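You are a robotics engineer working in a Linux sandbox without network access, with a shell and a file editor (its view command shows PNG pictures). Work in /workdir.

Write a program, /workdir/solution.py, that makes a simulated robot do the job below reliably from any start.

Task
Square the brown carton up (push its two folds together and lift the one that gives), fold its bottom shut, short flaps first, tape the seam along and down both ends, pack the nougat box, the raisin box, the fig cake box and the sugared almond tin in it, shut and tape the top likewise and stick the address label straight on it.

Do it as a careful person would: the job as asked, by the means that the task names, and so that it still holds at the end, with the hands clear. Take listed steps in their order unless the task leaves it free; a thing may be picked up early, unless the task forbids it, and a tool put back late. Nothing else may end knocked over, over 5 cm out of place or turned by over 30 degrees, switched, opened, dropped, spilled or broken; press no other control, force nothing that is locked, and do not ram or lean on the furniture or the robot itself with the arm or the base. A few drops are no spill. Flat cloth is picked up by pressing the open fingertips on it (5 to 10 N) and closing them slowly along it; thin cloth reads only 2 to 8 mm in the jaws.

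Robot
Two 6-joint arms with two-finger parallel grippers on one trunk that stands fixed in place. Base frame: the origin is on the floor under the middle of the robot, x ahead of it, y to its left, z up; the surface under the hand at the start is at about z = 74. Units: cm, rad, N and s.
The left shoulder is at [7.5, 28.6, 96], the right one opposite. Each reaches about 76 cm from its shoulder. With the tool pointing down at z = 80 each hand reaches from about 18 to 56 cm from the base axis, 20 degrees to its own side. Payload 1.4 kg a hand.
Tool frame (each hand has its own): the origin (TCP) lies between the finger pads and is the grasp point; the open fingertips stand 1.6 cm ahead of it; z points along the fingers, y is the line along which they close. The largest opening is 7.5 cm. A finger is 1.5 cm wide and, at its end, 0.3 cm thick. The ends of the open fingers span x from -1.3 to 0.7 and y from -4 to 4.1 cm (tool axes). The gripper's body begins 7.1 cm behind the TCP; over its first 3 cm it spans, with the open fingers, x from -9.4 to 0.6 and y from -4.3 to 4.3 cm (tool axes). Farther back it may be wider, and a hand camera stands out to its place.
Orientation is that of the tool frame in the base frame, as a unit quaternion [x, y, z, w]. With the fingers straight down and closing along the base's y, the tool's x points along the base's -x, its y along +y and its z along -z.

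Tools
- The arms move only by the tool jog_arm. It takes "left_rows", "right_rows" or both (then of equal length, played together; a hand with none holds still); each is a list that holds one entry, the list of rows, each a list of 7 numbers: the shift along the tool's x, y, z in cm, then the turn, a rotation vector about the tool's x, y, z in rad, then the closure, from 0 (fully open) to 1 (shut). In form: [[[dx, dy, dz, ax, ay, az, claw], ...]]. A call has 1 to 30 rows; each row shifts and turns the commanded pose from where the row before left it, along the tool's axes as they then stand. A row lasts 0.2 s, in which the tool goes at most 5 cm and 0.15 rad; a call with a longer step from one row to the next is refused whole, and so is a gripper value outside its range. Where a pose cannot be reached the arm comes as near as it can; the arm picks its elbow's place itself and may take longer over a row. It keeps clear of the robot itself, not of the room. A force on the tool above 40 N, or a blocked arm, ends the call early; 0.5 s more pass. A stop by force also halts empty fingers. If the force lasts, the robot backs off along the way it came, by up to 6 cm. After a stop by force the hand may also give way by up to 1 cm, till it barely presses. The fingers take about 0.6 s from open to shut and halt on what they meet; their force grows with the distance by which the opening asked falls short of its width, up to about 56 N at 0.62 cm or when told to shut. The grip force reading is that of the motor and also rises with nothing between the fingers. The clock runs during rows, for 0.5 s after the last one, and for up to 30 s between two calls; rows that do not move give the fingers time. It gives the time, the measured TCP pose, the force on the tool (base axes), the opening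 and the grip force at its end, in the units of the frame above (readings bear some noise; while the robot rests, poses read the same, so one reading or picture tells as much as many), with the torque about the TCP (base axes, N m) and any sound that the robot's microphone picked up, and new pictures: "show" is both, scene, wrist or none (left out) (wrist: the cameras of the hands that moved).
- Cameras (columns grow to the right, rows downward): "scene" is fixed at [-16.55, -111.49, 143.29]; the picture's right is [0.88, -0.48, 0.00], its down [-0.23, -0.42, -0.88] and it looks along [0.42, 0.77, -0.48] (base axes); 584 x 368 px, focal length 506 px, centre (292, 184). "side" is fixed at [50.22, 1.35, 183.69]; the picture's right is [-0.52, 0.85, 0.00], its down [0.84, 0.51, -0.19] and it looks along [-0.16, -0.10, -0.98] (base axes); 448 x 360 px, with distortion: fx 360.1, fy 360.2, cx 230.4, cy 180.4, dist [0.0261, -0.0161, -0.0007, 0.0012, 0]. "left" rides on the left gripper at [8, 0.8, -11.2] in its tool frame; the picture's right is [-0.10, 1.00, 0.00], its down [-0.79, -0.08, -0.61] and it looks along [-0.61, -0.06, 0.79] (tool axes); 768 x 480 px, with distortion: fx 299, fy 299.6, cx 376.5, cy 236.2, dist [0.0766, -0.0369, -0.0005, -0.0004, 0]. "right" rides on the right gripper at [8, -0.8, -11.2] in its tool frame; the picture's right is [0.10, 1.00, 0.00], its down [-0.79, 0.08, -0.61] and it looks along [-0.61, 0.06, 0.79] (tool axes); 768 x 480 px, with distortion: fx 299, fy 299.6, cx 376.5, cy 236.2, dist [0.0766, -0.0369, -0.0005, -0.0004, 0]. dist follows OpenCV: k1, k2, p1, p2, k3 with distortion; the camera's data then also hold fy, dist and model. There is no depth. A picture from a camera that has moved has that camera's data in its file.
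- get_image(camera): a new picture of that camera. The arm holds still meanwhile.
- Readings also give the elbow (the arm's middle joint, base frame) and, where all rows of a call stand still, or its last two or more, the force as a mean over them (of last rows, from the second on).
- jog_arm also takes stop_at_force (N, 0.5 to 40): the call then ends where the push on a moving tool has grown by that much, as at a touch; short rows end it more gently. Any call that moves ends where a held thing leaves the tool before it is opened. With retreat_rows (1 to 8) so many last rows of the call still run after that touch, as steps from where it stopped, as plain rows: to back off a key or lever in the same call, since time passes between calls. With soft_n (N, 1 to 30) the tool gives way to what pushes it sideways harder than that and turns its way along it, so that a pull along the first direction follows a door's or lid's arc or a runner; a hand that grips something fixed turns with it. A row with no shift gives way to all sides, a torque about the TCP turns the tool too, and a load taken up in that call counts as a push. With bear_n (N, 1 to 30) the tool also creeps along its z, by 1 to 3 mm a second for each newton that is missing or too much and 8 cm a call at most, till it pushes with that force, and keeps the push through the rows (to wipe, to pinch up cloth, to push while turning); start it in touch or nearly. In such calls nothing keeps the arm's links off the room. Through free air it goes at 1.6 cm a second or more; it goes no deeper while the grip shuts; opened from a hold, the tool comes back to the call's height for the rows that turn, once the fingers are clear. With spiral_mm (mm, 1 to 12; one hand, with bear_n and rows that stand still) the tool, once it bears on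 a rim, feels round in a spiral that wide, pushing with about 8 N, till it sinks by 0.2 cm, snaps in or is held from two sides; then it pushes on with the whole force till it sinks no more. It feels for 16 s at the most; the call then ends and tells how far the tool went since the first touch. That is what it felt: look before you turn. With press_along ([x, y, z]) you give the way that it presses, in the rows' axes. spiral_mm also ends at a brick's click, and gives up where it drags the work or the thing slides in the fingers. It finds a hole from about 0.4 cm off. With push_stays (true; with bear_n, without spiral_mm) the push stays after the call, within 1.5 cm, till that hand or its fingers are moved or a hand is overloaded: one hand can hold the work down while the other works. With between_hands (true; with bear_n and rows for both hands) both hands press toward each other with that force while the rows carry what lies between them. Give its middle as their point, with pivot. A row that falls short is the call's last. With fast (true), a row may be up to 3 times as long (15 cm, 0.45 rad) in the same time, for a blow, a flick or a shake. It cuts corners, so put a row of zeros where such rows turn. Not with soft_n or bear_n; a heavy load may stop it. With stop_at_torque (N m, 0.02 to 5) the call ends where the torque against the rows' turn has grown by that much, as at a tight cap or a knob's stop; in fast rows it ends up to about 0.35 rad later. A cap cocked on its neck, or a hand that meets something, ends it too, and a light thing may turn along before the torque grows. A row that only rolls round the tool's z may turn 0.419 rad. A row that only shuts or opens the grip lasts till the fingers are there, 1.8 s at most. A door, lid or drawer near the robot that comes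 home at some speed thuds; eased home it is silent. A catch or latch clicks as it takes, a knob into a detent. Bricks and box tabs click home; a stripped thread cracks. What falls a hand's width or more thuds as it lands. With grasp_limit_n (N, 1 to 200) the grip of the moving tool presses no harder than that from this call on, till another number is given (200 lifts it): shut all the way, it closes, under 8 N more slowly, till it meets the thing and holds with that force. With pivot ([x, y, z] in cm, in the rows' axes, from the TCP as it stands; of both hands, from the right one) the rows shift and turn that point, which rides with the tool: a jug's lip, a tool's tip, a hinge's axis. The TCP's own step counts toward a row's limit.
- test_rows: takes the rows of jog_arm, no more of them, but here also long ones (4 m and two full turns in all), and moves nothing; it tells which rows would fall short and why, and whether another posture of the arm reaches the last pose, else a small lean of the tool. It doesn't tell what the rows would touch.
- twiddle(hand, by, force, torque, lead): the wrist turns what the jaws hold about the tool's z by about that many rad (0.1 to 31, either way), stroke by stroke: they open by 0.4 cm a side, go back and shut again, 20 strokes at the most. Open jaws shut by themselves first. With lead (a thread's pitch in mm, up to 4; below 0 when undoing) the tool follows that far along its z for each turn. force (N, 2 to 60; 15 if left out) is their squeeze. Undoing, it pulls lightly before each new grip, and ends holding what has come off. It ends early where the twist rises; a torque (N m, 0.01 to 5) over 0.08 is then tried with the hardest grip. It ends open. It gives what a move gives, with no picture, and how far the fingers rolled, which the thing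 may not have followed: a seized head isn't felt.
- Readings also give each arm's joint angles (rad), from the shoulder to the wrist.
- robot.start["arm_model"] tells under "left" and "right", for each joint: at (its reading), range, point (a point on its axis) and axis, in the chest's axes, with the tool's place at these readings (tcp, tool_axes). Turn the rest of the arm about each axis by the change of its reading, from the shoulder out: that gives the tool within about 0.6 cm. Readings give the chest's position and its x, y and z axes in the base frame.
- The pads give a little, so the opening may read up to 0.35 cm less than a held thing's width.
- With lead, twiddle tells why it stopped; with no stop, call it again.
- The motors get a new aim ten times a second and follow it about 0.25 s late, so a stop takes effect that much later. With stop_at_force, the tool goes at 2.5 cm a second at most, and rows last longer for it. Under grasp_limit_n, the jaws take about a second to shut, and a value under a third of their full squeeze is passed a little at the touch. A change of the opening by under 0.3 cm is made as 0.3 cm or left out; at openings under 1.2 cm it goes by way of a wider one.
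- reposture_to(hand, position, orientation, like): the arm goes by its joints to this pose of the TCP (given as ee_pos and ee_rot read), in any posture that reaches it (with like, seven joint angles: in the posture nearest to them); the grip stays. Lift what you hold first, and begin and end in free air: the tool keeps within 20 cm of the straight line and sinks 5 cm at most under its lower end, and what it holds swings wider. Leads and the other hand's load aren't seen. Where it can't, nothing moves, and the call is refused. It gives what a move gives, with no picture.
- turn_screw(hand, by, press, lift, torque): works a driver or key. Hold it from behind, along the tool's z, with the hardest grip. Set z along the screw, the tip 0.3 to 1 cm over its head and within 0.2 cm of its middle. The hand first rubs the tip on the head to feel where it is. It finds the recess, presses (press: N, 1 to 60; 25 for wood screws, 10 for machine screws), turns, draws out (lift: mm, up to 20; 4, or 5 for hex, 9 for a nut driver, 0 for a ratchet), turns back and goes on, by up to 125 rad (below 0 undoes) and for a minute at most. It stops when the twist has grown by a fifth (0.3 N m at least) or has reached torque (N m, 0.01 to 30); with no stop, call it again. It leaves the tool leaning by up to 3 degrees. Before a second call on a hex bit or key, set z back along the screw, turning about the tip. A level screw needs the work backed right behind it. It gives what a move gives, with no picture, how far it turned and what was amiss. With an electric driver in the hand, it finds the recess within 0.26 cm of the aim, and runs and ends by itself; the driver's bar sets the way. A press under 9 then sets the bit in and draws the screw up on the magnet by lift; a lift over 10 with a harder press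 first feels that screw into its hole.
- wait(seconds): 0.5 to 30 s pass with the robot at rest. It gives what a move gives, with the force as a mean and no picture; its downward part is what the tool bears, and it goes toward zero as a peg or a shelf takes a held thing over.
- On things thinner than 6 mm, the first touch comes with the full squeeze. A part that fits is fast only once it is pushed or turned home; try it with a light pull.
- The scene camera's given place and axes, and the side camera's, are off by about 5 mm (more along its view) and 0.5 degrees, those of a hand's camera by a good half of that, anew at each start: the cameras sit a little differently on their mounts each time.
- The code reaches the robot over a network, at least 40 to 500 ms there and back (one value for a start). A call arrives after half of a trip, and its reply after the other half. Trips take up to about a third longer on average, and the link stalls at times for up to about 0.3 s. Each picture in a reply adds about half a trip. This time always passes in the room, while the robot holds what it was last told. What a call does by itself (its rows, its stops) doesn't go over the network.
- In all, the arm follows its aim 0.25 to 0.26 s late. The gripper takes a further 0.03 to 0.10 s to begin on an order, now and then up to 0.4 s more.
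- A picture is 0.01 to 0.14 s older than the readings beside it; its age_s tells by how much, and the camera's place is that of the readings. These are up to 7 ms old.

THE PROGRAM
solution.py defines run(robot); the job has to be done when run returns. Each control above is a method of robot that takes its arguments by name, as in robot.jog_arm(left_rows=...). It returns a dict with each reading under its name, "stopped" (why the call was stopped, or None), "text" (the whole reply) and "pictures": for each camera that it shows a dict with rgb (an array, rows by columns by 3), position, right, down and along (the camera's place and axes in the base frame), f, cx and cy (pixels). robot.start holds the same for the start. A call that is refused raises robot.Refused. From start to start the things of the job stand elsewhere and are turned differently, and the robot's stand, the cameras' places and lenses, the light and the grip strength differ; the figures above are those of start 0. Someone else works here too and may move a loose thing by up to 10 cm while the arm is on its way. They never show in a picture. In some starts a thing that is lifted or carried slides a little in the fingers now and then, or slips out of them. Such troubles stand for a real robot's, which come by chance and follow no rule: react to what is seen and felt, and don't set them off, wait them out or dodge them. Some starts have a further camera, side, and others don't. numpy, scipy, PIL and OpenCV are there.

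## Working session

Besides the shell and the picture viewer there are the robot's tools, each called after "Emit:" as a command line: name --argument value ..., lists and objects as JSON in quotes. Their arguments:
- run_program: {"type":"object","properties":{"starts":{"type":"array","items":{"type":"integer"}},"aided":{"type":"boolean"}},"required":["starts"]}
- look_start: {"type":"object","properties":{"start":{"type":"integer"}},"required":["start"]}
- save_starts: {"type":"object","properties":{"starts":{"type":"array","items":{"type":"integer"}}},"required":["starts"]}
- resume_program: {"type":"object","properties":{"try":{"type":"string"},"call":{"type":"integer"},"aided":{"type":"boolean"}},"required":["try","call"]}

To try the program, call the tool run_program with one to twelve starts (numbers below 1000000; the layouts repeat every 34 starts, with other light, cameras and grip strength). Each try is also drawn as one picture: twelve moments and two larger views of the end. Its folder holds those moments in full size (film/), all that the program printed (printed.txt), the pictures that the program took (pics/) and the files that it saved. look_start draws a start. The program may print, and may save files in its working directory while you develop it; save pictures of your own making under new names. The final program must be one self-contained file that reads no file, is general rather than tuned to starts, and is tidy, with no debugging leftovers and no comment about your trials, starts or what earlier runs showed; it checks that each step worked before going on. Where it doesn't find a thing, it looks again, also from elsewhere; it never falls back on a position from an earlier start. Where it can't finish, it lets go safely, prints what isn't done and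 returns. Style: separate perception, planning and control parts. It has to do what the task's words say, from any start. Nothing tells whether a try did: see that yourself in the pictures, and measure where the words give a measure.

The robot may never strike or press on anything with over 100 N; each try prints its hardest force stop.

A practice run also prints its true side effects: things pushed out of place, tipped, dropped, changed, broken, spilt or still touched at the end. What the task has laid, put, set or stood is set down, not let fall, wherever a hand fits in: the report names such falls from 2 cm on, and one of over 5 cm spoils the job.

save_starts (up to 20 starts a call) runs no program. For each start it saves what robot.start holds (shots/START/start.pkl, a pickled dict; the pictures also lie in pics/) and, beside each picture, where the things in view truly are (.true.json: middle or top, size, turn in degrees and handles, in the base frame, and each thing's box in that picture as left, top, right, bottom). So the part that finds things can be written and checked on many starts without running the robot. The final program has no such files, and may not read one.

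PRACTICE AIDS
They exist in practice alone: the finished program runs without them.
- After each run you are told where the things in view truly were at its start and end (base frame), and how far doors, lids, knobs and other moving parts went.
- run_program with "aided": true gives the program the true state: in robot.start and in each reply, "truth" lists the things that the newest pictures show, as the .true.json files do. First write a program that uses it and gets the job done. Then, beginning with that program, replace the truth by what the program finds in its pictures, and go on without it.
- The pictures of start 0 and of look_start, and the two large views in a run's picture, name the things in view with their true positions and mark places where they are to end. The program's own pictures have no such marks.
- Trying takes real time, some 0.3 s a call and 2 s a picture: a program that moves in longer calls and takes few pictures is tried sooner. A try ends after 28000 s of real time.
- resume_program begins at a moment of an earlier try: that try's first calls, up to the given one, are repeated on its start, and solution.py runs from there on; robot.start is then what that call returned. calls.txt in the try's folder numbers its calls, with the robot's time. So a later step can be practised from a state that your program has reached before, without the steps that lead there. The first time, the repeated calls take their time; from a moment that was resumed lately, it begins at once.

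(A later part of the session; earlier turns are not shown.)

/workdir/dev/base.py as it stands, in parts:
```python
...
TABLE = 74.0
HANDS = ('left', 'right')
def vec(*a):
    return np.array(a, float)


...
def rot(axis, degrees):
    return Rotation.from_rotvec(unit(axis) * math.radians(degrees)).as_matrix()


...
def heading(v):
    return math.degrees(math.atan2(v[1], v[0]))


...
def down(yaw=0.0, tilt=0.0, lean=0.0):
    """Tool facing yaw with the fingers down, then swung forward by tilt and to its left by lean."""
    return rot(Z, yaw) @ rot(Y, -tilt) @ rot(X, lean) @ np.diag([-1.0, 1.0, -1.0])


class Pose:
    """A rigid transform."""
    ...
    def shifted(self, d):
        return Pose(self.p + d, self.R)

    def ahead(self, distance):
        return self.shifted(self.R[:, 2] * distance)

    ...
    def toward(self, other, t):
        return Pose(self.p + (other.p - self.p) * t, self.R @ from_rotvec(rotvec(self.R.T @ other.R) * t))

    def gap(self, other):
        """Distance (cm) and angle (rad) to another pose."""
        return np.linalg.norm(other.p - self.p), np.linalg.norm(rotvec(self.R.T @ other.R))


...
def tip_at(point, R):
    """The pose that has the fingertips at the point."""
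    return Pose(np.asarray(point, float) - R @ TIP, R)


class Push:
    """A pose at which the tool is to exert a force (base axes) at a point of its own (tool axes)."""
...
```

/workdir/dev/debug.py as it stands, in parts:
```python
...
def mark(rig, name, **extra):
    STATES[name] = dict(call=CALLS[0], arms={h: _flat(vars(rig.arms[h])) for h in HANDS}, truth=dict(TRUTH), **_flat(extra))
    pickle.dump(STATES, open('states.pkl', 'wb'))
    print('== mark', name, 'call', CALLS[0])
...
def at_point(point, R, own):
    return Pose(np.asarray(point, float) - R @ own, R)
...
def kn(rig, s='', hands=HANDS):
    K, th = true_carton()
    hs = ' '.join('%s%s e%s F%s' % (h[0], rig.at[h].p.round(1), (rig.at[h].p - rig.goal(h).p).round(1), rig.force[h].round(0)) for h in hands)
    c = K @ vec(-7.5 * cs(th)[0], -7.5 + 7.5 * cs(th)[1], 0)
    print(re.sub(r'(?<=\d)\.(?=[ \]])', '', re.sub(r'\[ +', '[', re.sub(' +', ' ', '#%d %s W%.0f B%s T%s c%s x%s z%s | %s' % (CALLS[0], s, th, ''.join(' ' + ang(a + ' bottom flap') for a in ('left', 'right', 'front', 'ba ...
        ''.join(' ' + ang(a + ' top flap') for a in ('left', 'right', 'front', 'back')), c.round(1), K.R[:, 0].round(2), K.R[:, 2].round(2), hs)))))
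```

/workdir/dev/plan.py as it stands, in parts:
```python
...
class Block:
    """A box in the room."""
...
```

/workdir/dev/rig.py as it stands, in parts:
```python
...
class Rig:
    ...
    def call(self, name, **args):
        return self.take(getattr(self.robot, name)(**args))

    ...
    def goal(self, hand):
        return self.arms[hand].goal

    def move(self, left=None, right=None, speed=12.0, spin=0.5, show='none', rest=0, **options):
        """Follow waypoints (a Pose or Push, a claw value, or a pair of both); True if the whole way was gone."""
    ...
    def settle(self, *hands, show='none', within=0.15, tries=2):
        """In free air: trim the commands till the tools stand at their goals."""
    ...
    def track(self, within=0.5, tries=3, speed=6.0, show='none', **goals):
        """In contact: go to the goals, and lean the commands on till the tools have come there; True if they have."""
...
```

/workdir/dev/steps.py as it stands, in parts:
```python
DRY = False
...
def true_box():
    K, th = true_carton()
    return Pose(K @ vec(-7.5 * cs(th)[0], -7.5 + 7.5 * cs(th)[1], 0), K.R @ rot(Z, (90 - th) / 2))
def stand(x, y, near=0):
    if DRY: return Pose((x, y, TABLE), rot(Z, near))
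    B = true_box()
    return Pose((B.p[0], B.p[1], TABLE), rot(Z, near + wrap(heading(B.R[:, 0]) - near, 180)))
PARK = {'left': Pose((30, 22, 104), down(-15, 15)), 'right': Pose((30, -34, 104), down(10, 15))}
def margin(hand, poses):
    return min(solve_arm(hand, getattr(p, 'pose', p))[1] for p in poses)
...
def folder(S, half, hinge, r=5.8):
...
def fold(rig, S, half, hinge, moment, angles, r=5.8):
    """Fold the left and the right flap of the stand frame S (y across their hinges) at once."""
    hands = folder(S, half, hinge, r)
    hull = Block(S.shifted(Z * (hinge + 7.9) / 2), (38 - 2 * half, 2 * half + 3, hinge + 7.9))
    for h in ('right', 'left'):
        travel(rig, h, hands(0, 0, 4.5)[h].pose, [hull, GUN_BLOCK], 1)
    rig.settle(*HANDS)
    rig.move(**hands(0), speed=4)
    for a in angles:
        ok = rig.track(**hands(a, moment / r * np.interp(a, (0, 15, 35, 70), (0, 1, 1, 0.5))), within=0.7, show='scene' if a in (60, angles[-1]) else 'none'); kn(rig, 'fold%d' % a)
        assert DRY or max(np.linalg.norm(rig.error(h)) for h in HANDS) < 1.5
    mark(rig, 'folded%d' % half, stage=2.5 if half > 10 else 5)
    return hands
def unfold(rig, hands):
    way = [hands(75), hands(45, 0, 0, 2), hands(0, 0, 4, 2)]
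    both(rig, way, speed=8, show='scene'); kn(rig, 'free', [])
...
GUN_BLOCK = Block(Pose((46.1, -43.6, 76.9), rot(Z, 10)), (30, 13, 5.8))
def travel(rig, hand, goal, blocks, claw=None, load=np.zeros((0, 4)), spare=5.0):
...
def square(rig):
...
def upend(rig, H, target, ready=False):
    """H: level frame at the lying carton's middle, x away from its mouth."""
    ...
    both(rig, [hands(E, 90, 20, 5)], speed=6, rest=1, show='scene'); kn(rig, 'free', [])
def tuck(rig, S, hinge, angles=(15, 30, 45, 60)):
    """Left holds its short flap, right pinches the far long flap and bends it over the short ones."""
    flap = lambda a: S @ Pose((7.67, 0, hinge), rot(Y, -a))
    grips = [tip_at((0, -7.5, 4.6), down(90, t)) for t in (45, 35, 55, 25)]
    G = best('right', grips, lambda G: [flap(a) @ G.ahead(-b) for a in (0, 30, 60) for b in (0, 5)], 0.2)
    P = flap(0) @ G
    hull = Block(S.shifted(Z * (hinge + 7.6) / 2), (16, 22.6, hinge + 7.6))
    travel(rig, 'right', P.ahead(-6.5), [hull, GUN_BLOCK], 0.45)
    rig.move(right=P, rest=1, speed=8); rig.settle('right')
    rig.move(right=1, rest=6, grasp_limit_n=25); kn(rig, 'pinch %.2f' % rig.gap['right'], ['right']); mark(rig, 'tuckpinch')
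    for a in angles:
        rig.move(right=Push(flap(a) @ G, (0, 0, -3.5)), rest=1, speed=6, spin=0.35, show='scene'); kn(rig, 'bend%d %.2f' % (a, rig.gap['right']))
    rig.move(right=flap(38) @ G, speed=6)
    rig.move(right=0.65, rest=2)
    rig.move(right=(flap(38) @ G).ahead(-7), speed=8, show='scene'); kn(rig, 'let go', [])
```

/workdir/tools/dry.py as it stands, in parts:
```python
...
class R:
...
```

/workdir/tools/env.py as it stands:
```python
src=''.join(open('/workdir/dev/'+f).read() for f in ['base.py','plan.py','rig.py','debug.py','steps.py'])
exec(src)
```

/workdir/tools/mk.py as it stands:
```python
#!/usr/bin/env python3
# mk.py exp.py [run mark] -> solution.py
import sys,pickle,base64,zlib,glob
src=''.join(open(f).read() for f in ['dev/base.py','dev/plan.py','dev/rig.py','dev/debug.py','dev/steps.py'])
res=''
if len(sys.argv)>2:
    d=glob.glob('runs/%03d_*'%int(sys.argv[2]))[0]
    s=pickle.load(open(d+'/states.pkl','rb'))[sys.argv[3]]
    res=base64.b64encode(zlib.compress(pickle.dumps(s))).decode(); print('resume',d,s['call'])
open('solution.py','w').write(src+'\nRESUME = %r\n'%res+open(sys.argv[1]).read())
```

View /workdir/runs/057_start42/film.png

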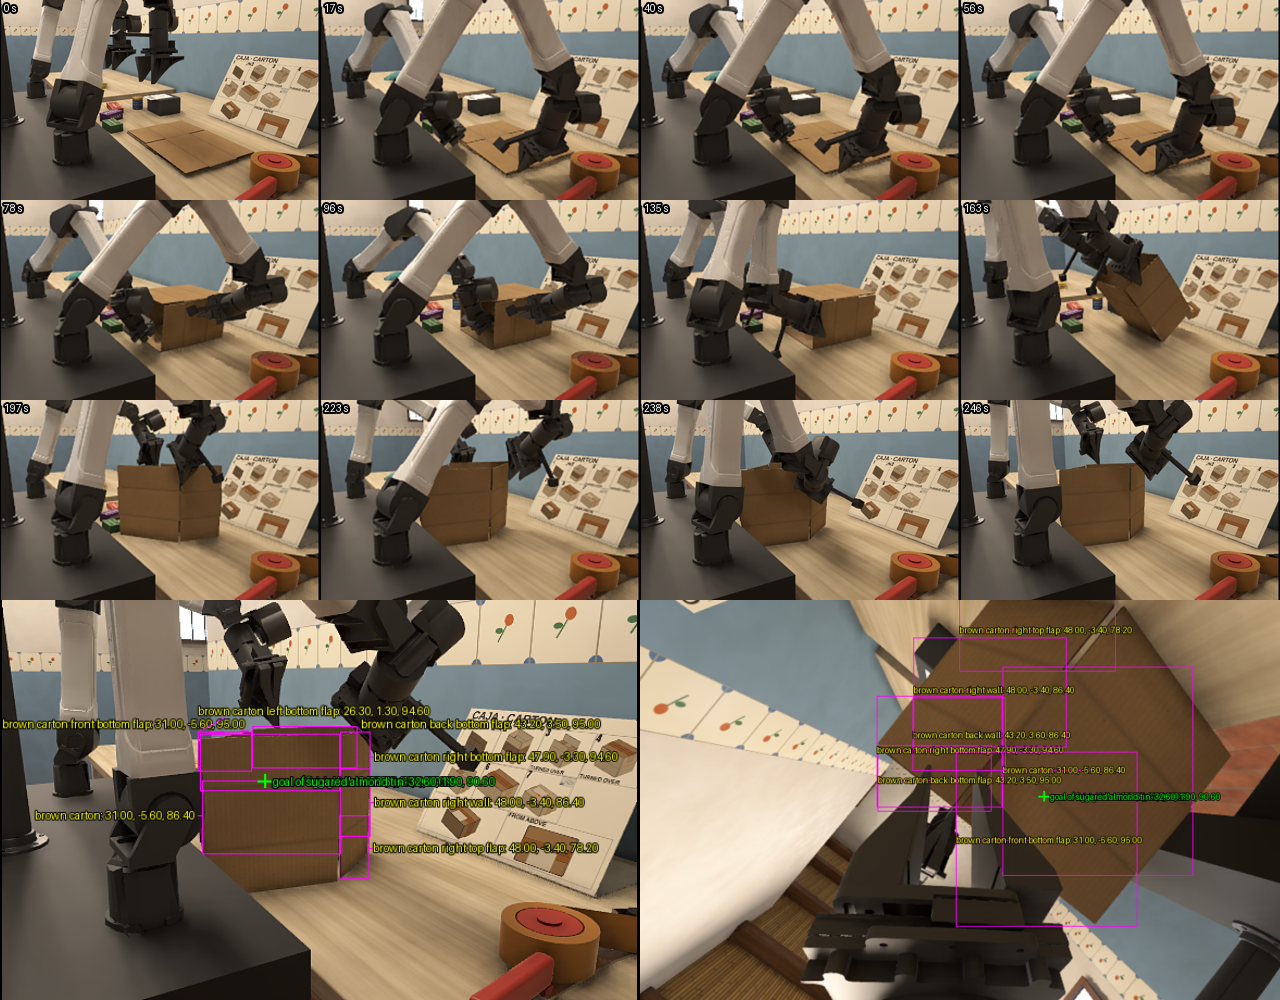

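```bash
cd /workdir
sed -i "s/travel(rig, h, hands(0, 0, 4.5)\[h\].pose, \[hull, GUN_BLOCK\], 1)/travel(rig, h, hands(0, 0, 4.5)[h].pose, [hull, GUN_BLOCK], 0.3)/" dev/steps.py
cat > dev/exp.py <<'E'
def experiment(rig, s):
    stage = s['stage'] if s else 0
    if stage < 1:
        square(rig); mark(rig, 'square', stage=1)
        T = lambda x, z: tip_at((x, -3.9, z), rot(Y, -25) @ down(-90))
        rig.move(left=rig.goal('left').ahead(-1), speed=6)
        rig.move(left=[T(36, 78), T(36, 75)], speed=6, rest=1)
        rig.move(left=[Push(T(36, 74.4), (0, 0, -3)), Push(T(40.5, 74.4), (1.2, 0, -3))], speed=3, rest=1)
        rig.move(left=[T(40.3, 76), T(33, 82), T(30, 90)], speed=6, show='scene'); kn(rig, 'pushed', [])
    if stage < 2:
        B = true_box()
        H = Pose((50.5, -4, 81.9)) if DRY else Pose(B.p, rot(Z, heading(B.R[:, 2])))
        upend(rig, H, (42, -4, 0)); mark(rig, 'up', stage=2)
    S = stand(42, -4, 90) @ Pose(R=rot(Z, -90))
    if stage < 2.5:
        fold(rig, S, 11.17, 16.75, 36, (12, 25, 45, 70, 95, 120))
    if stage < 3:
        S = stand(42, -4, 90) @ Pose(R=rot(Z, -90))
        hands = folder(S, 11.17, 16.75)
        hold = folder(S.shifted(-X * 1.5), 11.17, 16.75, 4.2)
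        rig.move(right=[hands(75)['right'], hands(45, 0, 0, 2)['right'], hands(0, 0, 4, 2)['right']], left=[(hands(85)['left'], 1), hold(98, 1)['left']], speed=8); kn(rig, 'held')
        tuck(rig, S, 17.15)
        rig.move(left=[hold(75)['left'], hold(70, 0, 7, 5)['left']], show='scene'); kn(rig, 'free', []); mark(rig, 'tucked', stage=3)
E
sed -i "s/mark(rig, 'tuckpinch')/mark(rig, 'tuckpinch', stage=2.7)/" dev/steps.py
python3 tools/mk.py dev/exp.py; python3 tools/dry.py 8
```

```text
travel right margin 0.98 [-0.32  0.52  2.07  0.54  0.44  0.28] room [12.67 -1.26] [ 0.9  7.3 12.3  2.9 -1.3 59.4 48.6 37.3 61.1 47.7 25.  49.6]
travel left margin 0.96 [-1.25  0.82  1.65  0.45  0.57 -0.39] room [14.12 -0.1 ] [-0.1  0.1 23.3  3.2 31.7 19.2 10.7 38.5 28.  38.4 14.4]
-15.200000000000001 1.4000000000000057
== mark upright call 9
== mark square call 14
== mark around call 23
== mark up call 34
== mark folded11 call 43
travel right margin 0.05 [0.01 0.68 0.96 1.48 0.96 1.55] room [4.35 1.58] [24.1 25.  32.2  1.6 18.6 52.7 45.5 36.8 51.2 38.2 13.7 17.1]
DRY #45 tuck:834 experiment:865 right margin 0.04 [0.02 0.7  0.95 1.49 0.97 1.55] trunk 25.9
== mark tuckpinch call 47
== mark tucked call 55
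dry time 148 s, calls 55
```

Emit:
run_program --starts '[42]' --aided true

```text
start 42: the program ran to its end; ended at 227 s after 104 calls; force stops 0; side effects: pc carton left bottom is still touched; picture: runs/058_start42/film.png
truly, at the start (base frame, cm): brown carton middle [44.7, -4.5, 74.2], turned -90.0 degrees; nougat box middle [39.6, 37.1, 75.2], turned -98.0 degrees; brown carton inside top [40.5, -4.5, 81.8], turned -90.0 degrees; raisin box middle [32.9, 23.4, 75.8], turned 22.0 degrees; fig cake box middle [29.1, 12.1, 75.5], turned 95.0 degrees; sugared almond tin middle [50.3, 34.2, 76.9], turned -42.0 degrees; address label middle [55.2, 23.0, 81.5], turned -90.0 degrees; brown carton front bottom flap middle [36.1, -4.5, 74.2], turned to 0.0 degrees (shut 90.0, open 0.0); brown carton left bottom flap middle [36.5, -1.0, 74.8], turned to 0.0 degrees (shut 90.0, open 0.0); brown carton back bottom flap middle [36.1, -19.5, 75.1], turned to 0.0 degrees (shut 90.0, open 0.0); brown carton left wall middle [44.7, -1.0, 74.8], turned to 2.0 degrees (shut 90.0, open 0.0); brown carton right bottom flap middle [36.5, -23.0, 74.4], turned to -0.0 degrees (shut 90.0, open 0.0); brown carton back wall middle [44.7, -19.5, 75.1], turned to 178.0 degrees (shut 90.0, open 0.0); brown carton right wall middle [44.7, -23.0, 74.4], turned to 2.0 degrees (shut 90.0, open 0.0); label feeder middle [57.8, 23.0, 77.7], turned -90.0 degrees; brown carton left top flap middle [52.9, -1.0, 74.8], turned to 0.0 degrees (shut 90.0, open 0.0)
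truly, at the end (base frame, cm): brown carton middle [32.4, -3.0, 86.4], turned -95.0 degrees; nougat box middle [39.6, 37.1, 75.2], turned -98.0 degrees; brown carton inside top [40.1, -3.7, 90.6], turned -95.0 degrees; raisin box middle [32.9, 23.4, 75.8], turned 22.0 degrees; fig cake box middle [29.1, 12.1, 75.5], turned 95.0 degrees; sugared almond tin middle [50.3, 34.2, 76.9], turned -42.0 degrees; address label middle [55.2, 23.0, 81.5], turned -90.0 degrees; brown carton left bottom flap middle [40.9, 4.0, 90.3], turned to 97.4 degrees (shut 90.0, open 0.0); brown carton left wall middle [41.1, 7.8, 86.4], turned to 92.4 degrees (shut 90.0, open 0.0); brown carton right bottom flap middle [39.3, -10.9, 92.2], turned to 69.6 degrees (shut 90.0, open 0.0); brown carton back bottom flap middle [47.4, -3.7, 95.0], turned to 6.0 degrees (shut 90.0, open 0.0); brown carton front bottom flap middle [32.4, -3.0, 95.0], turned to -0.8 degrees (shut 90.0, open 0.0); brown carton back wall middle [47.8, -3.7, 86.4], turned to 87.6 degrees (shut 90.0, open 0.0); brown carton right wall middle [39.1, -14.5, 86.4], turned to 92.4 degrees (shut 90.0, open 0.0); brown carton left top flap middle [41.1, 7.8, 78.2], turned to -0.0 degrees (shut 90.0, open 0.0); brown carton back top flap middle [47.7, -3.7, 77.8], turned to 0.4 degrees (shut 90.0, open 0.0)
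truly, parts that move: brown carton front bottom flap turns from 90 (shut) to 0 (open) degrees: 0 at the start, -1.4 to 0.1 on the way, -0.8 at the end; brown carton left bottom flap turns from 90 (shut) to 0 (open) degrees: 0 at the start, -0.4 to 132.2 on the way, 97.4 at the end; brown carton back bottom flap turns from 90 (shut) to 0 (open) degrees: 0 at the start, -3 to 19 on the way, 6 at the end; brown carton left wall turns from 90 (shut) to 0 (open) degrees: 2 at the start, 2 to 135 on the way, 92.4 at the end; brown carton right bottom flap turns from 90 (shut) to 0 (open) degrees: -0 at the start, -1.9 to 131.5 on the way, 69.6 at the end; brown carton back wall turns from 90 (shut) to 0 (open) degrees: 178 at the start, 45 to 178 on the way, 87.6 at the end; brown carton right wall turns from 90 (shut) to 0 (open) degrees: 2 at the start, 2 to 92.7 on the way, 92.4 at the end; brown carton left top flap turns from 90 (shut) to 0 (open) degrees: 0 at the start, 0 to 0 on the way, -0 at the end
 86.4] x[-0.03 1 0 ] z[-0 0 -1] | l[41.5 7.6 96.5] e[-0.4 -0.3 -0.4] F[-2 4 1] r[41.8 -15.7 96.8] e[-0.4 0.4 -0.1] F[1 -4 1]
#82 fold25 W88 B 21 22 0 1 T -0 -0 1~ 0~ c[42.2 -4.1 86.4] x[-0.03 1 0 ] z[-0 0 -1] | l[41.9 6.6 96.5] e[0 -0.1 -0 ] F[-0 6 2] r[42.3 -14.8 96.6] e[0.1 0.1 0.1] F[-2 -6 2]
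#85 fold45 W87 B 50 52 0 1 T -0 -0 1~ 0~ c[42.1 -4.1 86.4] x[-0.03 1 0 ] z[-0 0 -1] | l[41.6 4.7 95.5] e[-0.2 0.3 -0.4] F[-1 6 1] r[42.1 -12.9 95.5] e[0.1 -0.3 -0.5] F[1 -7 3]
#88 fold70 W87 B 82 80 0 0 T -0 -0 1~ 0~ c[42 -4.1 86.4] x[-0.03 1 0 ] z[-0 0 -1] | l[41.5 1.4 94.4] e[-0.3 -1 0.1] F[-0 2 3] r[41.7 -9.6 94.7] e[-0.2 1 0.3] F[1 -2 4]
#90 fold95 W87 B 108 108 0 0 T -0 -0 1~ 0~ c[42 -4.1 86.4] x[-0.03 1 -0 ] z[-0 -0 -1] | l[41.7 1.6 91.8] e[-0.1 -0.5 -0.1] F[1 -1 3] r[41.7 -9.8 91.9] e[-0.2 0.5 -0 ] F[-1 2 3]
#91 fold120 W87 B 132 132 0 0 T -0 -0 1~ 0~ c[42 -4.1 86.4] x[-0.03 1 0 ] z[-0 0 -1] | l[41.8 3 89.8] e[0.1 0.3 0.4] F[-0 -1 4] r[41.8 -11.1 89.7] e[-0 -0.2 0.2] F[-0 2 4]
== mark folded11 call 91
#92 held W88 B 101 70 0 0 T -0 -0~ 1 0~ c[42.1 -4.1 86.4] x[-0.02 1 0 ] z[-0 0 -1] | l[40.5 3.3 92.6] e[0.4 -0.4 0.8] F[-0 -1 1] r[42.2 -21.2 99 ] e[0.1 0.1 -0 ] F[-0 1 -1]
travel right margin 0.02 [0.01 0.7  0.92 1.51 0.96 1.56] room [4.35 1.58] [24.1 24.8 32.4  1.6 18.6 52.7 45.5 36.8 51.2 38.2 13.5 16.7]
#97 pinch 0.29 W88 B 99 70 0 -3 T -0 -0~ 1 0~ c[41.9 -3.9 86.4] x[-0 1 0] z[-0 0 -1] | r[49.8 -13 96.8] e[0.1 -0 0.3] F[1 -1 0]
== mark tuckpinch call 97
#98 bend15 0.29 W91 B 100 70 0 10 T -0 -0~ 3 0~ c[41.9 -3.9 86.4] x[0.03 1 0.01] z[-0 0.01 -1 ] | l[40.5 3.3 92.6] e[0.4 -0.4 0.8] F[0 -0 2] r[48.4 -12.9 96.8] e[0 0 0.5] F[2 2 5]
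#99 bend30 0.58 W93 B 103 71 -0 16 T -0 -0~ 3~ -0 c[40.5 -3.9 86.6] x[0.01 1 0.02] z[0.02 0.02 -1 ] | l[40.6 3.2 92.8] e[0.5 -0.5 1 ] F[1 -1 2] r[46.3 -12.7 96.9] e[-0.8 0.3 1.1] F[2 2 9]
#100 bend45 1.58 W93 B 103 72 -0 18 T -0 -0~ 3~ -0 c[40.1 -3.7 86.6] x[0.01 1 0.01] z[0.04 0.01 -1 ] | l[40.6 3.2 92.8] e[0.5 -0.5 0.9] F[2 -0 0] r[45.5 -12.3 97.1] e[-0.5 0.7 2.2] F[-1 -0 11]
#101 bend60 2.88 W93 B 102 73 -1 19 T -0 -0~ 3~ -0 c[40.2 -3.6 86.6] x[0.02 1 0 ] z[0.05 -0 -1 ] | l[40.6 3.2 92.7] e[0.5 -0.5 0.9] F[0 -0 0] r[45.2 -12 97.2] e[0.1 1 3.3] F[1 -3 15]
!! #103 right row 1 (row 1: the arm can't take that pose from this posture; short by 0.0 cm and 0.052 rad)
#104 abort W92 B 97 70 -1 6 T -0 -0~ 2~ 0 c[40.1 -3.3 86.4] x[0.09 1 0 ] z[0 0 -1] | l[40.6 3.2 92.7] e[0.5 -0.5 0.9] F[1 -0 2] r[46.5 -12.3 97.2] e[0 0.7 1.8] F[-1 1 -0]
```

```bash
cd /workdir
cat > /tmp/s4.py <<'E'
exec(open('/workdir/tools/env.py').read())
for hinge in (17.15,9.95):
  for x,y in ((42,-4),(42,-12),(46,-8)):
    for yaw in (0,-15,-30):
        S=Pose((x,y,TABLE),rot(Z,yaw))
        o=[]
        for fw in (0,10,20):
            B=S@at_point((-2.7,-6.3,hinge-1.4),rot(Y,-fw)@rot(X,-44)@down(90),vec(-1,0,1.6))
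            o.append(margin('left',[B,B.shifted(Z*9)]))
        a=[]
        for t in (30,45,60):
            f=lambda a:S@Pose((7.67,-7,hinge),rot(Y,-a))@tip_at((0,0,4.4),down(90,t))
            a.append(margin('right',[f(12),f(12).ahead(-6),f(40),f(68)]))
        h=folder(S,11.17,hinge-.4); m=[margin(k,[h(0,0,4)[k],h(60)[k],h(120)[k]]) for k in HANDS]
        print(hinge,x,y,yaw,'B',np.round(o,2),'A',np.round(a,2),'fold',np.round(m,2))
E
python3 /tmp/s4.py
```

```text
17.15 42 -4 0 B [-0.33 -0.29 -0.24] A [0.37 0.38 0.44] fold [0.78 0.49]
17.15 42 -4 -15 B [0.02 0.03 0.05] A [0.41 0.29 0.26] fold [0.38 0.82]
17.15 42 -4 -30 B [0.19 0.4  0.4 ] A [0.51 0.31 0.19] fold [-0.28  0.7 ]
17.15 42 -12 0 B [-0.47 -0.41 -0.34] A [0.26 0.24 0.07] fold [0.92 0.14]
17.15 42 -12 -15 B [-0.15 -0.12 -0.08] A [0.24 0.18 0.22] fold [0.54 0.52]
17.15 42 -12 -30 B [-0.01  0.22  0.23] A [0.28 0.13 0.06] fold [-0.2   0.62]
17.15 46 -8 0 B [-0.35 -0.3  -0.24] A [0.22 0.27 0.2 ] fold [0.8  0.33]
17.15 46 -8 -15 B [-0.01  0.01  0.03] A [0.44 0.37 0.39] fold [0.33 0.73]
17.15 46 -8 -30 B [-0.15  0.15  0.37] A [0.5  0.34 0.26] fold [-0.41  0.8 ]
9.95 42 -4 0 B [-0.33 -0.29 -0.24] A [0.26 0.17 0.17] fold [0.79 0.49]
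9.95 42 -4 -15 B [0.02 0.03 0.05] A [ 0.3   0.05 -0.11] fold [0.4 0.7]
9.95 42 -4 -30 B [0.4 0.4 0.4] A [ 0.46  0.1  -0.23] fold [0.04 0.46]
9.95 42 -12 0 B [-0.47 -0.41 -0.34] A [0.2  0.22 0.08] fold [0.92 0.14]
9.95 42 -12 -15 B [-0.15 -0.12 -0.08] A [ 0.13 -0.04 -0.08] fold [0.65 0.52]
9.95 42 -12 -30 B [0.22 0.22 0.23] A [ 0.22 -0.12 -0.39] fold [0.16 0.48]
9.95 46 -8 0 B [-0.35 -0.3  -0.24] A [0.33 0.3  0.3 ] fold [0.85 0.33]
9.95 46 -8 -15 B [-0.01  0.01  0.03] A [0.3  0.13 0.04] fold [0.49 0.73]
9.95 46 -8 -30 B [0.09 0.37 0.37] A [ 0.42  0.1  -0.14] fold [-0.15  0.59]
```

```bash
cd /workdir && python3 - <<'E'
s=open('dev/steps.py').read()
i=s.index('def tuck('); 
s=s[:i]+'''def long_grip(hand, S, hinge, a, t=30, lead=0):
    """Pinch on a long flap's end; S: stand frame with y along the carton, the right hand's flap on +x."""
    sg = 1 if hand == 'right' else -1
    H = S @ Pose((7.67 * sg, -7, hinge), rot(Y, -a * sg))
    return H @ tip_at((0, 0, 4.3), rot(Y, -lead * sg) @ down(90, t))
def take_flap(rig, hand, S, hinge, t=30):
    P = long_grip(hand, S, hinge, 0, t, 10)
    hull = Block(S.shifted(Z * (hinge + 7.6) / 2), (16, 22.6, hinge + 7.6))
    travel(rig, hand, P.ahead(-6.5), [hull, GUN_BLOCK], 0.45)
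    rig.move(**{hand: P}, rest=1, speed=8); rig.settle(hand)
    rig.move(**{hand: (long_grip(hand, S, hinge, 5, t, 2), 1)}, rest=5, grasp_limit_n=45); kn(rig, 'pinch %.2f' % rig.gap[hand], [hand])
def bend(rig, hand, S, hinge, angles, t=30):
    for a in angles:
        rig.track(**{hand: Push(long_grip(hand, S, hinge, a, t, 4), (0, 0, -2.5))}, tries=2, within=0.8, show='scene'); kn(rig, 'bend%d %.2f' % (a, rig.gap[hand]), [hand])
def let_go(rig, hand, S, hinge, t=30):
    P = long_grip(hand, S, hinge, 40, t)
    rig.move(**{hand: P}, speed=6)
    rig.move(**{hand: 0.65}, rest=2)
    rig.move(**{hand: P.ahead(-6.5)}, speed=8, show='scene'); kn(rig, 'let go', [])
def carry(rig, S, E, hinge, a):
    n = 2 + int(S.gap(E)[1] / 0.25)
    rig.move(right=[long_grip('right', S.toward(E, k / n).shifted(Z * 0.6), hinge, a) for k in range(n + 1)] + [long_grip('right', E, hinge, a)], speed=8, rest=1)
    rig.settle('right', show='scene'); kn(rig, 'carried', ['right'])
def tuck(rig, S, hinge):
    take_flap(rig, 'right', S, hinge)
    M = Pose((42, -6, TABLE), rot(Z, -35))
    carry(rig, S, M, hinge, 5); mark(rig, 'tuckpinch', stage=2.7)
    N = stand(42, -6, 55) @ Pose(R=rot(Z, -90))
    B = N @ at_point((-2.5, -6.3, hinge - 1.5), rot(Y, -8) @ rot(X, -44) @ down(90), vec(-1, 0, 1.6))
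    hull = Block(N.shifted(Z * (hinge + 7.6) / 2), (16, 22.6, hinge + 7.6))
    B0 = (N @ at_point((-0.5, -5.3, hinge + 10.5), rot(X, -44) @ down(90), vec(-1, 0, 1.6)))
    travel(rig, 'left', B0, [hull], 1); rig.settle('left')
    B1 = N @ at_point((-1.8, -6.3, hinge + 3), rot(X, -44) @ down(90), vec(-1, 0, 1.6))
    B = N @ at_point((-2.3, -6.3, hinge - 1.5), rot(X, -44) @ down(90), vec(-1, 0, 1.6))
    rig.move(left=[B1, Push(B, (0, 0, -2.5))], speed=6, rest=1, show='scene'); kn(rig, 'held')
    bend(rig, 'right', M, hinge, (20, 42))
    rig.move(left=[B1, B0], speed=8); kn(rig, 'off', [])
    bend(rig, 'right', M, hinge, (66,))
    travel(rig, 'left', PARK['left'], [hull])
    rig.move(right=long_grip('right', M, hinge, 42))
    E = Pose((42, -6, TABLE), rot(Z, -90))
    carry(rig, M, E, hinge, 42)
    let_go(rig, 'right', E, hinge); mark(rig, 'tucked', stage=3)
def second(rig, hinge):
    E = stand(42, -6, 0) @ Pose(R=rot(Z, -90))
    hull = Block(E.shifted(Z * (hinge + 7.6) / 2), (16, 22.6, hinge + 7.6))
    travel(rig, 'right', PARK['right'], [hull])
    take_flap(rig, 'left', E, hinge)
    bend(rig, 'left', E, hinge, (20, 42, 62))
    let_go(rig, 'left', E, hinge); mark(rig, 'second', stage=4)
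'''
open('dev/steps.py','w').write(s)
s=open('dev/exp.py').read()
i=s.index('    if stage < 3:')
s=s[:i]+'''    if stage < 3:
        rig.call('wait', seconds=2)
        unfold(rig, folder(S, 11.17, 16.75))
        tuck(rig, stand(42, -4, 90) @ Pose(R=rot(Z, -90)), 17.15)
    if stage < 4:
        second(rig, 17.15)
    if stage < 5:
        S = stand(42, -6, 0)
        fold(rig, S, 7.67, 17.15, 45, (35, 55, 72, 86))
        rig.call('wait', seconds=3)
        unfold(rig, folder(S, 7.67, 17.15)); mark(rig, 'longs', stage=5)
'''
open('dev/exp.py','w').write(s)
E
python3 tools/mk.py dev/exp.py 58 folded11; python3 tools/dry.py 8
```

```text
resume runs/058_start42 91
== mark tuckpinch call 97
travel left margin -0.28 [-0.59  1.11  0.24  1.81 -0.77  1.54] room [ 4.52 -0.01] [26.  18.1 35.7  1.2 31.  25.5 25.3 33.6 25.4 17.7 -0. ]
no route
dry time 15 s, calls 97
```

```bash
cd /workdir && cat > /tmp/s4.py <<'E'
exec(open('/workdir/tools/env.py').read())
for hinge in (17.15,9.95):
  for x,y in ((42,2),(42,-4),(42,-10),(39,-10),(46,-4)):
    for yaw in (-30,-45):
        S=Pose((x,y,TABLE),rot(Z,yaw))
        o=[]
        for fw,le in ((0,44),(10,44),(20,44),(10,52)):
            B=lambda y,z:S@at_point((-2.3,y,hinge+z),rot(Y,-fw)@rot(X,-le)@down(90),vec(-1,0,1.6))
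            o.append((margin('left',[B(-6.3,-1.5),B(-6.3,3.5)]),margin('left',[B(12,4)])))
        a=[margin('right',[long_grip('right',S,hinge,a,t) for a in (5,40,68)]) for t in (30,20)]
        print(hinge,x,y,yaw,'B',np.round(o,2).tolist(),'A',np.round(a,2))
E
python3 /tmp/s4.py
```

```text
17.15 42 2 -30 B [[0.3, -0.43], [0.55, -0.11], [0.57, 0.13], [0.54, -0.27]] A [0.66 0.49]
17.15 42 2 -45 B [[-0.08, -0.68], [0.16, -0.54], [0.4, -0.47], [0.05, -0.64]] A [0.39 0.33]
17.15 42 -4 -30 B [[0.34, -0.38], [0.4, 0.01], [0.4, 0.29], [0.43, -0.12]] A [0.51 0.52]
17.15 42 -4 -45 B [[-0.13, -0.75], [0.2, -0.53], [0.48, -0.36], [0.11, -0.66]] A [0.45 0.36]
17.15 42 -10 -30 B [[0.2, -0.33], [0.26, 0.1], [0.27, 0.41], [0.27, 0.0]] A [0.33 0.47]
17.15 42 -10 -45 B [[-0.23, -0.88], [0.1, -0.63], [0.41, -0.38], [0.06, -0.76]] A [0.49 0.42]
17.15 39 -10 -30 B [[0.21, -0.05], [0.21, 0.25], [0.22, 0.53], [0.21, 0.18]] A [0.25 0.41]
17.15 39 -10 -45 B [[-0.04, -0.6], [0.33, -0.36], [0.59, -0.24], [0.31, -0.47]] A [0.44 0.38]
17.15 46 -4 -30 B [[0.12, -0.43], [0.42, -0.3], [0.46, 0.08], [0.44, -0.38]] A [0.61 0.44]
17.15 46 -4 -45 B [[-0.35, -1.13], [-0.1, -0.91], [0.29, -0.69], [-0.28, -1.05]] A [0.53 0.41]
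9.95 42 2 -30 B [[0.53, -0.1], [0.57, 0.15], [0.57, 0.37], [0.61, -0.02]] A [0.66 0.5 ]
9.95 42 2 -45 B [[0.16, -0.52], [0.4, -0.41], [0.64, -0.33], [0.28, -0.52]] A [0.39 0.33]
9.95 42 -4 -30 B [[0.4, -0.02], [0.4, 0.27], [0.4, 0.53], [0.43, 0.12]] A [0.46 0.58]
9.95 42 -4 -45 B [[0.15, -0.59], [0.44, -0.36], [0.71, -0.23], [0.35, -0.53]] A [0.45 0.36]
9.95 42 -10 -30 B [[0.26, 0.02], [0.26, 0.36], [0.27, 0.65], [0.27, 0.26]] A [0.28 0.41]
9.95 42 -10 -45 B [[-0.03, -0.72], [0.29, -0.47], [0.6, -0.21], [0.22, -0.62]] A [0.43 0.42]
9.95 39 -10 -30 B [[0.21, 0.22], [0.21, 0.5], [0.22, 0.71], [0.21, 0.41]] A [0.19 0.33]
9.95 39 -10 -45 B [[0.24, -0.43], [0.55, -0.23], [0.59, 0.08], [0.49, -0.33]] A [0.36 0.38]
9.95 46 -4 -30 B [[0.31, -0.3], [0.46, 0.0], [0.46, 0.32], [0.5, -0.25]] A [0.53 0.66]
9.95 46 -4 -45 B [[-0.22, -0.98], [0.19, -0.76], [0.48, -0.53], [0.07, -0.93]] A [0.53 0.41]
```

```bash
cd /workdir && python3 - <<'E'
s=open('dev/steps.py').read()
i=s.index('    M = Pose((42, -6, TABLE), rot(Z, -35))'); j=s.index("    bend(rig, 'right', M, hinge, (66,))")
s=s[:i]+'''    M = Pose((42, -6, TABLE), rot(Z, -27))
    carry(rig, S, M, hinge, 5); mark(rig, 'tuckpinch', stage=2.7)
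    N = stand(42, -6, 63) @ Pose(R=rot(Z, -90))
    hull = Block(N.shifted(Z * (hinge + 7.6) / 2), (16, 22.6, hinge + 7.6))
    B = lambda x, y, z, fw=15: N @ at_point((x, y, hinge + z), rot(Y, -fw) @ rot(X, -44) @ down(90), vec(-1, 0, 1.6))
    way = [B(0.5, 14, 5, 25), B(0.3, 5, 5, 20), B(-0.4, -6.3, 4.5)]
    travel(rig, 'left', way[0], [hull], 1); rig.settle('left')
    rig.move(left=way[1:], speed=8, rest=1); rig.settle('left')
    rig.move(left=Push(B(-0.7, -6.3, -1.2), (0, 0, -2.5)), speed=5, rest=1, show='both'); kn(rig, 'held')
    bend(rig, 'right', M, hinge, (20, 42))
    rig.move(left=[B(-0.7, -6.3, 2), B(-0.7, 5, 3, 20), B(0, 16, 4, 25)], speed=8); kn(rig, 'off', [])
'''+s[j:]
open('dev/steps.py','w').write(s)
E
python3 tools/mk.py dev/exp.py 58 folded11; python3 tools/dry.py 8
```

```text
resume runs/058_start42 91
== mark tuckpinch call 97
DRY #104 tuck:862 experiment:897 apart 0.5
DRY #111 let_go:845 tuck:868 right margin -0.20 [ 1.04  0.61  1.13  1.73 -0.79 -0.99] trunk 17.3
== mark tucked call 111
DRY #112 second:872 experiment:899 right margin -0.17 [ 1.02  0.58  1.15  1.7  -0.78 -0.95] trunk 19.5
DRY #116 track:498 bend:840 left margin 0.05 [-1.01  0.73  0.99  1.48  0.64  0.92] trunk 18.4
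DRY #117 track:498 bend:840 left margin -0.59 [-1.08  1.27  0.24  2.12  0.81  1.08] trunk 12.3
DRY #118 track:498 bend:840 left margin -0.88 [-1.12  1.44  0.24  2.41  0.91  1.27] trunk 7.8
DRY #119 let_go:843 second:875 left margin -0.79 [-1.11  1.37  0.24  2.32  0.88  1.2 ] trunk 9.8
DRY #120 let_go:844 second:875 left margin -0.51 [-1.06  1.18  0.24  2.04  0.78  1.01] trunk 14.4
DRY #121 let_go:845 second:875 left margin -0.66 [-1.16  1.13  0.24  2.19  0.74  1.14] trunk 14.5
== mark second call 121
DRY #122 fold:737 experiment:902 apart 1.2
DRY #123 fold:737 experiment:902 left margin -0.63 [-1.17  1.13  0.26  2.16  0.73  1.15] trunk 15.3
== mark folded7 call 129
== mark longs call 131
dry time 104 s, calls 131
```

```bash
cd /workdir && python3 - <<'E'
s=open('dev/steps.py').read()
i=s.index('def long_grip(')
s=s[:i]+'''def long_grip(sg, S, hinge, a, lead=0):
    """Pinch on a long flap's end; S: stand frame with y along the carton, sg: the flap's side in x."""
    H = S @ Pose((7.67 * sg, -7.3, hinge), rot(Y, -a * sg))
    return H @ tip_at((0, 0, 4.3), rot(Y, -lead * sg) @ down(90, 42 if sg > 0 else 30))
def open_hull(S, hinge): return Block(S.shifted(Z * (hinge + 7.6) / 2), (16, 22.6, hinge + 7.6))
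def take_flap(rig, sg, S, hinge):
    P = long_grip(sg, S, hinge, 0, 5 + 5 * sg)
    travel(rig, 'right', P.ahead(-6.5), [open_hull(S, hinge), GUN_BLOCK], 0.45)
    rig.move(right=P, rest=1, speed=8); rig.settle('right')
    rig.move(right=(long_grip(sg, S, hinge, 3, 2), 1), rest=5, grasp_limit_n=45); kn(rig, 'pinch %.2f' % rig.gap['right'], ['right'])
def bend(rig, sg, S, hinge, angles):
    for a in angles:
        rig.track(right=Push(long_grip(sg, S, hinge, a, 4), (0, 0, -2.5)), tries=2, within=0.8, show='scene'); kn(rig, 'bend%d %.2f' % (a, rig.gap['right']), ['right'])
def let_go(rig, sg, S, hinge):
    P = long_grip(sg, S, hinge, 42)
    rig.move(right=P, speed=6)
    rig.move(right=0.65, rest=2)
    rig.move(right=P.ahead(-6.5), speed=8, show='scene'); kn(rig, 'let go', [])
def carry(rig, sg, S, E, hinge, a=3):
    n = 2 + int(S.gap(E)[1] / 0.25)
    rig.move(right=[long_grip(sg, S.toward(E, k / n).shifted(Z * 0.6), hinge, a) for k in range(n + 1)] + [long_grip(sg, E, hinge, a)], speed=8, rest=1)
    rig.settle('right', show='scene'); kn(rig, 'carried', ['right'])
def across(x, y, yaw): return stand(x, y, yaw + 90) @ Pose(R=rot(Z, -90))
def tuck(rig, S, hinge):
    take_flap(rig, 1, S, hinge)
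    M = Pose((42, -6, TABLE), rot(Z, -27))
    carry(rig, 1, S, M, hinge); mark(rig, 'tuckpinch', stage=2.7)
    N = across(42, -6, -27)
    B = lambda x, y, z, fw=15: N @ at_point((x, y, hinge + z), rot(Y, -fw) @ rot(X, -44) @ down(90), vec(-1, 0, 1.6))
    way = [B(0.5, 14, 5, 25), B(0.3, 5, 5, 20), B(-0.4, -6.0, 4.5)]
    travel(rig, 'left', way[0], [open_hull(N, hinge)], 1); rig.settle('left')
    rig.move(left=way[1:], speed=8, rest=1); rig.settle('left')
    rig.move(left=Push(B(-0.7, -6.0, -1.2), (0, 0, -2.5)), speed=5, rest=1, show='both'); kn(rig, 'held')
    bend(rig, 1, M, hinge, (20, 40))
    rig.move(left=[B(-0.7, -6.0, 2), B(-0.7, 5, 3, 20), B(0, 16, 4, 25)], speed=8); kn(rig, 'off', [])
    bend(rig, 1, M, hinge, (66,))
    let_go(rig, 1, M, hinge); mark(rig, 'tucked', stage=3)
def second(rig, hinge):
    M = across(42, -6, -27)
    travel(rig, 'left', PARK['left'], [open_hull(M, hinge)])
    take_flap(rig, -1, M, hinge)
    E = Pose((42, -6, TABLE), rot(Z, -90))
    carry(rig, -1, M, E, hinge)
    bend(rig, -1, E, hinge, (20, 42, 62))
    let_go(rig, -1, E, hinge); mark(rig, 'second', stage=4)
'''
open('dev/steps.py','w').write(s)
E
python3 tools/mk.py dev/exp.py 58 folded11; python3 tools/dry.py 8
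```

```text
resume runs/058_start42 91
== mark tuckpinch call 97
DRY #104 tuck:861 experiment:893 apart 2.4
== mark tucked call 108
== mark second call 119
== mark folded7 call 127
== mark longs call 129
dry time 99 s, calls 129
```

Emit:
resume_program --try "058_start42" --call 91 --aided true

```text
start 42: the program ran to its end; ended at 293 s after 42 calls; force stops 0; side effects: none; picture: runs/059_start42/film.png
truly, at the start (base frame, cm): brown carton middle [44.7, -4.5, 74.2], turned -90.0 degrees; nougat box middle [39.6, 37.1, 75.2], turned -98.0 degrees; brown carton inside top [40.5, -4.5, 81.8], turned -90.0 degrees; raisin box middle [32.9, 23.4, 75.8], turned 22.0 degrees; fig cake box middle [29.1, 12.1, 75.5], turned 95.0 degrees; sugared almond tin middle [50.3, 34.2, 76.9], turned -42.0 degrees; address label middle [55.2, 23.0, 81.5], turned -90.0 degrees; brown carton front bottom flap middle [36.1, -4.5, 74.2], turned to 0.0 degrees (shut 90.0, open 0.0); brown carton left bottom flap middle [36.5, -1.0, 74.8], turned to 0.0 degrees (shut 90.0, open 0.0); brown carton back bottom flap middle [36.1, -19.5, 75.1], turned to 0.0 degrees (shut 90.0, open 0.0); brown carton left wall middle [44.7, -1.0, 74.8], turned to 2.0 degrees (shut 90.0, open 0.0); brown carton right bottom flap middle [36.5, -23.0, 74.4], turned to -0.0 degrees (shut 90.0, open 0.0); brown carton back wall middle [44.7, -19.5, 75.1], turned to 178.0 degrees (shut 90.0, open 0.0); brown carton right wall middle [44.7, -23.0, 74.4], turned to 2.0 degrees (shut 90.0, open 0.0); label feeder middle [57.8, 23.0, 77.7], turned -90.0 degrees; brown carton left top flap middle [52.9, -1.0, 74.8], turned to 0.0 degrees (shut 90.0, open 0.0)
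truly, at the end (base frame, cm): brown carton middle [33.8, -3.7, 86.4], turned -119.0 degrees; nougat box middle [39.6, 37.1, 75.2], turned -98.0 degrees; brown carton inside top [40.6, -7.3, 90.6], turned -119.0 degrees; raisin box middle [32.9, 23.4, 75.8], turned 22.0 degrees; fig cake box middle [29.1, 12.1, 75.5], turned 95.0 degrees; sugared almond tin middle [50.3, 34.2, 76.9], turned -42.0 degrees; address label middle [55.2, 23.0, 81.5], turned -90.0 degrees; brown carton front bottom flap middle [32.2, -2.8, 94.5], turned to -29.1 degrees (shut 90.0, open 0.0); brown carton right bottom flap middle [37.0, -13.9, 91.1], turned to 86.2 degrees (shut 90.0, open 0.0); brown carton back bottom flap middle [45.3, -10.1, 94.3], turned to 35.8 degrees (shut 90.0, open 0.0); brown carton left bottom flap middle [44.1, -0.9, 91.2], turned to 84.6 degrees (shut 90.0, open 0.0); brown carton right wall middle [35.2, -17.2, 86.4], turned to 89.4 degrees (shut 90.0, open 0.0); brown carton back wall middle [47.3, -11.2, 86.4], turned to 90.6 degrees (shut 90.0, open 0.0); brown carton front top flap middle [33.8, -3.6, 77.8], turned to -0.2 degrees (shut 90.0, open 0.0); brown carton left wall middle [45.9, 2.4, 86.4], turned to 89.4 degrees (shut 90.0, open 0.0); brown carton right top flap middle [35.2, -17.2, 78.2], turned to -0.0 degrees (shut 90.0, open 0.0)
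truly, parts that move: brown carton front bottom flap turns from 90 (shut) to 0 (open) degrees: 0 at the start, -60.5 to 0.1 on the way, -29.1 at the end; brown carton left bottom flap turns from 90 (shut) to 0 (open) degrees: 0 at the start, -0.4 to 132.7 on the way, 84.6 at the end; brown carton back bottom flap turns from 90 (shut) to 0 (open) degrees: 0 at the start, -0.7 to 70.9 on the way, 35.8 at the end; brown carton left wall turns from 90 (shut) to 0 (open) degrees: 2 at the start, 2 to 90.4 on the way, 89.4 at the end; brown carton right bottom flap turns from 90 (shut) to 0 (open) degrees: -0 at the start, -1.9 to 131.8 on the way, 86.2 at the end; brown carton back wall turns from 90 (shut) to 0 (open) degrees: 178 at the start, 45 to 178 on the way, 90.6 at the end; brown carton right wall turns from 90 (shut) to 0 (open) degrees: 2 at the start, 2 to 135 on the way, 89.4 at the end; brown carton left top flap turns from 90 (shut) to 0 (open) degrees: 0 at the start, 0 to 0 on the way, 0 at the end
#93 free W87 B 76 76 0 0 T -0 -0 1~ 0~ c[42.3 -4.1 86.4] x[-0.03 1 -0 ] z[-0 -0 -1] | 
#98 pinch 0.29 W88 B 76 76 0 1 T -0~ -0 1~ 1 c[42.2 -4.1 86.4] x[-0.02 1 -0 ] z[0 -0 -1] | r[50 -12.5 96.8] e[0.3 0.1 0.4] F[0 -1 2]
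#101 carried W88 B 76 76 0 2 T -0~ -0 1~ 2 c[42.1 -5.7 86.6] x[0.46 0.89 0.01] z[-0 0.02 -1 ] | r[44.8 -17 97 ] e[0.1 -0 0.5] F[-1 0 7]
== mark tuckpinch call 101
#107 held W88 B 115 102 0 2 T -0~ -0 1 4 c[42.2 -5.8 86.5] x[0.46 0.89 0.01] z[0.01 0.01 -1 ] | l[38.7 -10.2 92.1] e[0.3 -0.1 0.3] F[2 -2 5] r[44.9 -17 97 ] e[0.2 -0 0.5] F[0 2 6]
#108 bend20 0.29 W88 B 114 102 0 22 T -0~ -0 0 4 c[42.3 -5.7 86.5] x[0.46 0.89 0.01] z[0 0.01 -1 ] | r[43.3 -16 96.8] e[-0 0.3 0.7] F[-0 1 8]
#110 bend40 0.29 W87 B 113 102 0 46 T -0~ -0 -0 10 c[42.8 -6 86.3] x[0.44 0.9 -0 ] z[-0.01 0 -1 ] | r[42.2 -15.4 95.7] e[0.3 0.2 0.5] F[-1 1 7]
#111 off W87 B 84 89 0 46 T -0~ -0 -0~ 10 c[43 -6 86.4] x[0.45 0.89 0 ] z[-0.01 0.01 -1 ] | 
#113 bend66 0.36 W90 B 88 89 -60 71 T -0~ -0 -0~ 1 c[43.7 -6.5 87.1] x[0.48 0.88 0.04] z[0.06 0.01 -1 ] | r[40.8 -15 94.1] e[0.3 -0.1 0.8] F[-2 -3 20]
#116 let go W90 B 85 86 -29 36 T 0 -0 -0~ 1~ c[40.7 -7.8 86.4] x[0.63 0.78 0 ] z[0 -0 -1] | 
== mark tucked call 116
#122 pinch 0.00 W90 B 85 86 -29 36 T 0~ -0 0 1~ c[40 -7.5 86.4] x[0.67 0.75 -0 ] z[-0 0 -1] | r[30 -9.3 97.3] e[0.2 0.3 0.6] F[-0 -1 -0]
#124 carried W90 B 85 86 -29 36 T 0 -0~ 0 1~ c[39.9 -7.3 86.5] x[0.66 0.75 0 ] z[0.01 -0.01 -1 ] | r[33.7 1.4 96.7] e[0.1 0.1 -0 ] F[1 0 -0]
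#126 bend20 0.00 W90 B 85 86 -29 36 T 0 -0~ 0 1~ c[39.6 -6.8 86.4] x[0.62 0.79 0 ] z[-0 0 -1] | r[33.4 -0.7 96.2] e[-0.3 -0.4 -0.1] F[-1 -0 -1]
#128 bend42 0.00 W90 B 85 86 -29 36 T 0~ -0 0 1~ c[39.6 -6.8 86.4] x[0.62 0.79 -0 ] z[-0 -0 -1] | r[33.4 -2.3 94.5] e[-0.3 -0.2 -0.8] F[0 0 -1]
#130 bend62 0.00 W89 B 85 86 -36 36 T 0 -0~ -3 1~ c[41 -7.7 86.5] x[0.5 0.86 0.01] z[0.01 0.01 -1 ] | r[34 -2.7 94.9] e[0.3 0.6 1.2] F[-0 1 5]
#133 let go W89 B 85 86 -29 36 T 0~ -0 -0 1~ c[40.5 -7.4 86.4] x[0.48 0.88 -0 ] z[-0 0 -1] | 
== mark second call 133
travel right margin -0.87 [0.16 1.19 0.24 2.3  0.59 2.74] room [-1.85 -2.78] [18.5 19.4 28.  -2.8 18.5 46.2 38.9 29.9 45.2 31.9 11.9 29.2]
no route
```

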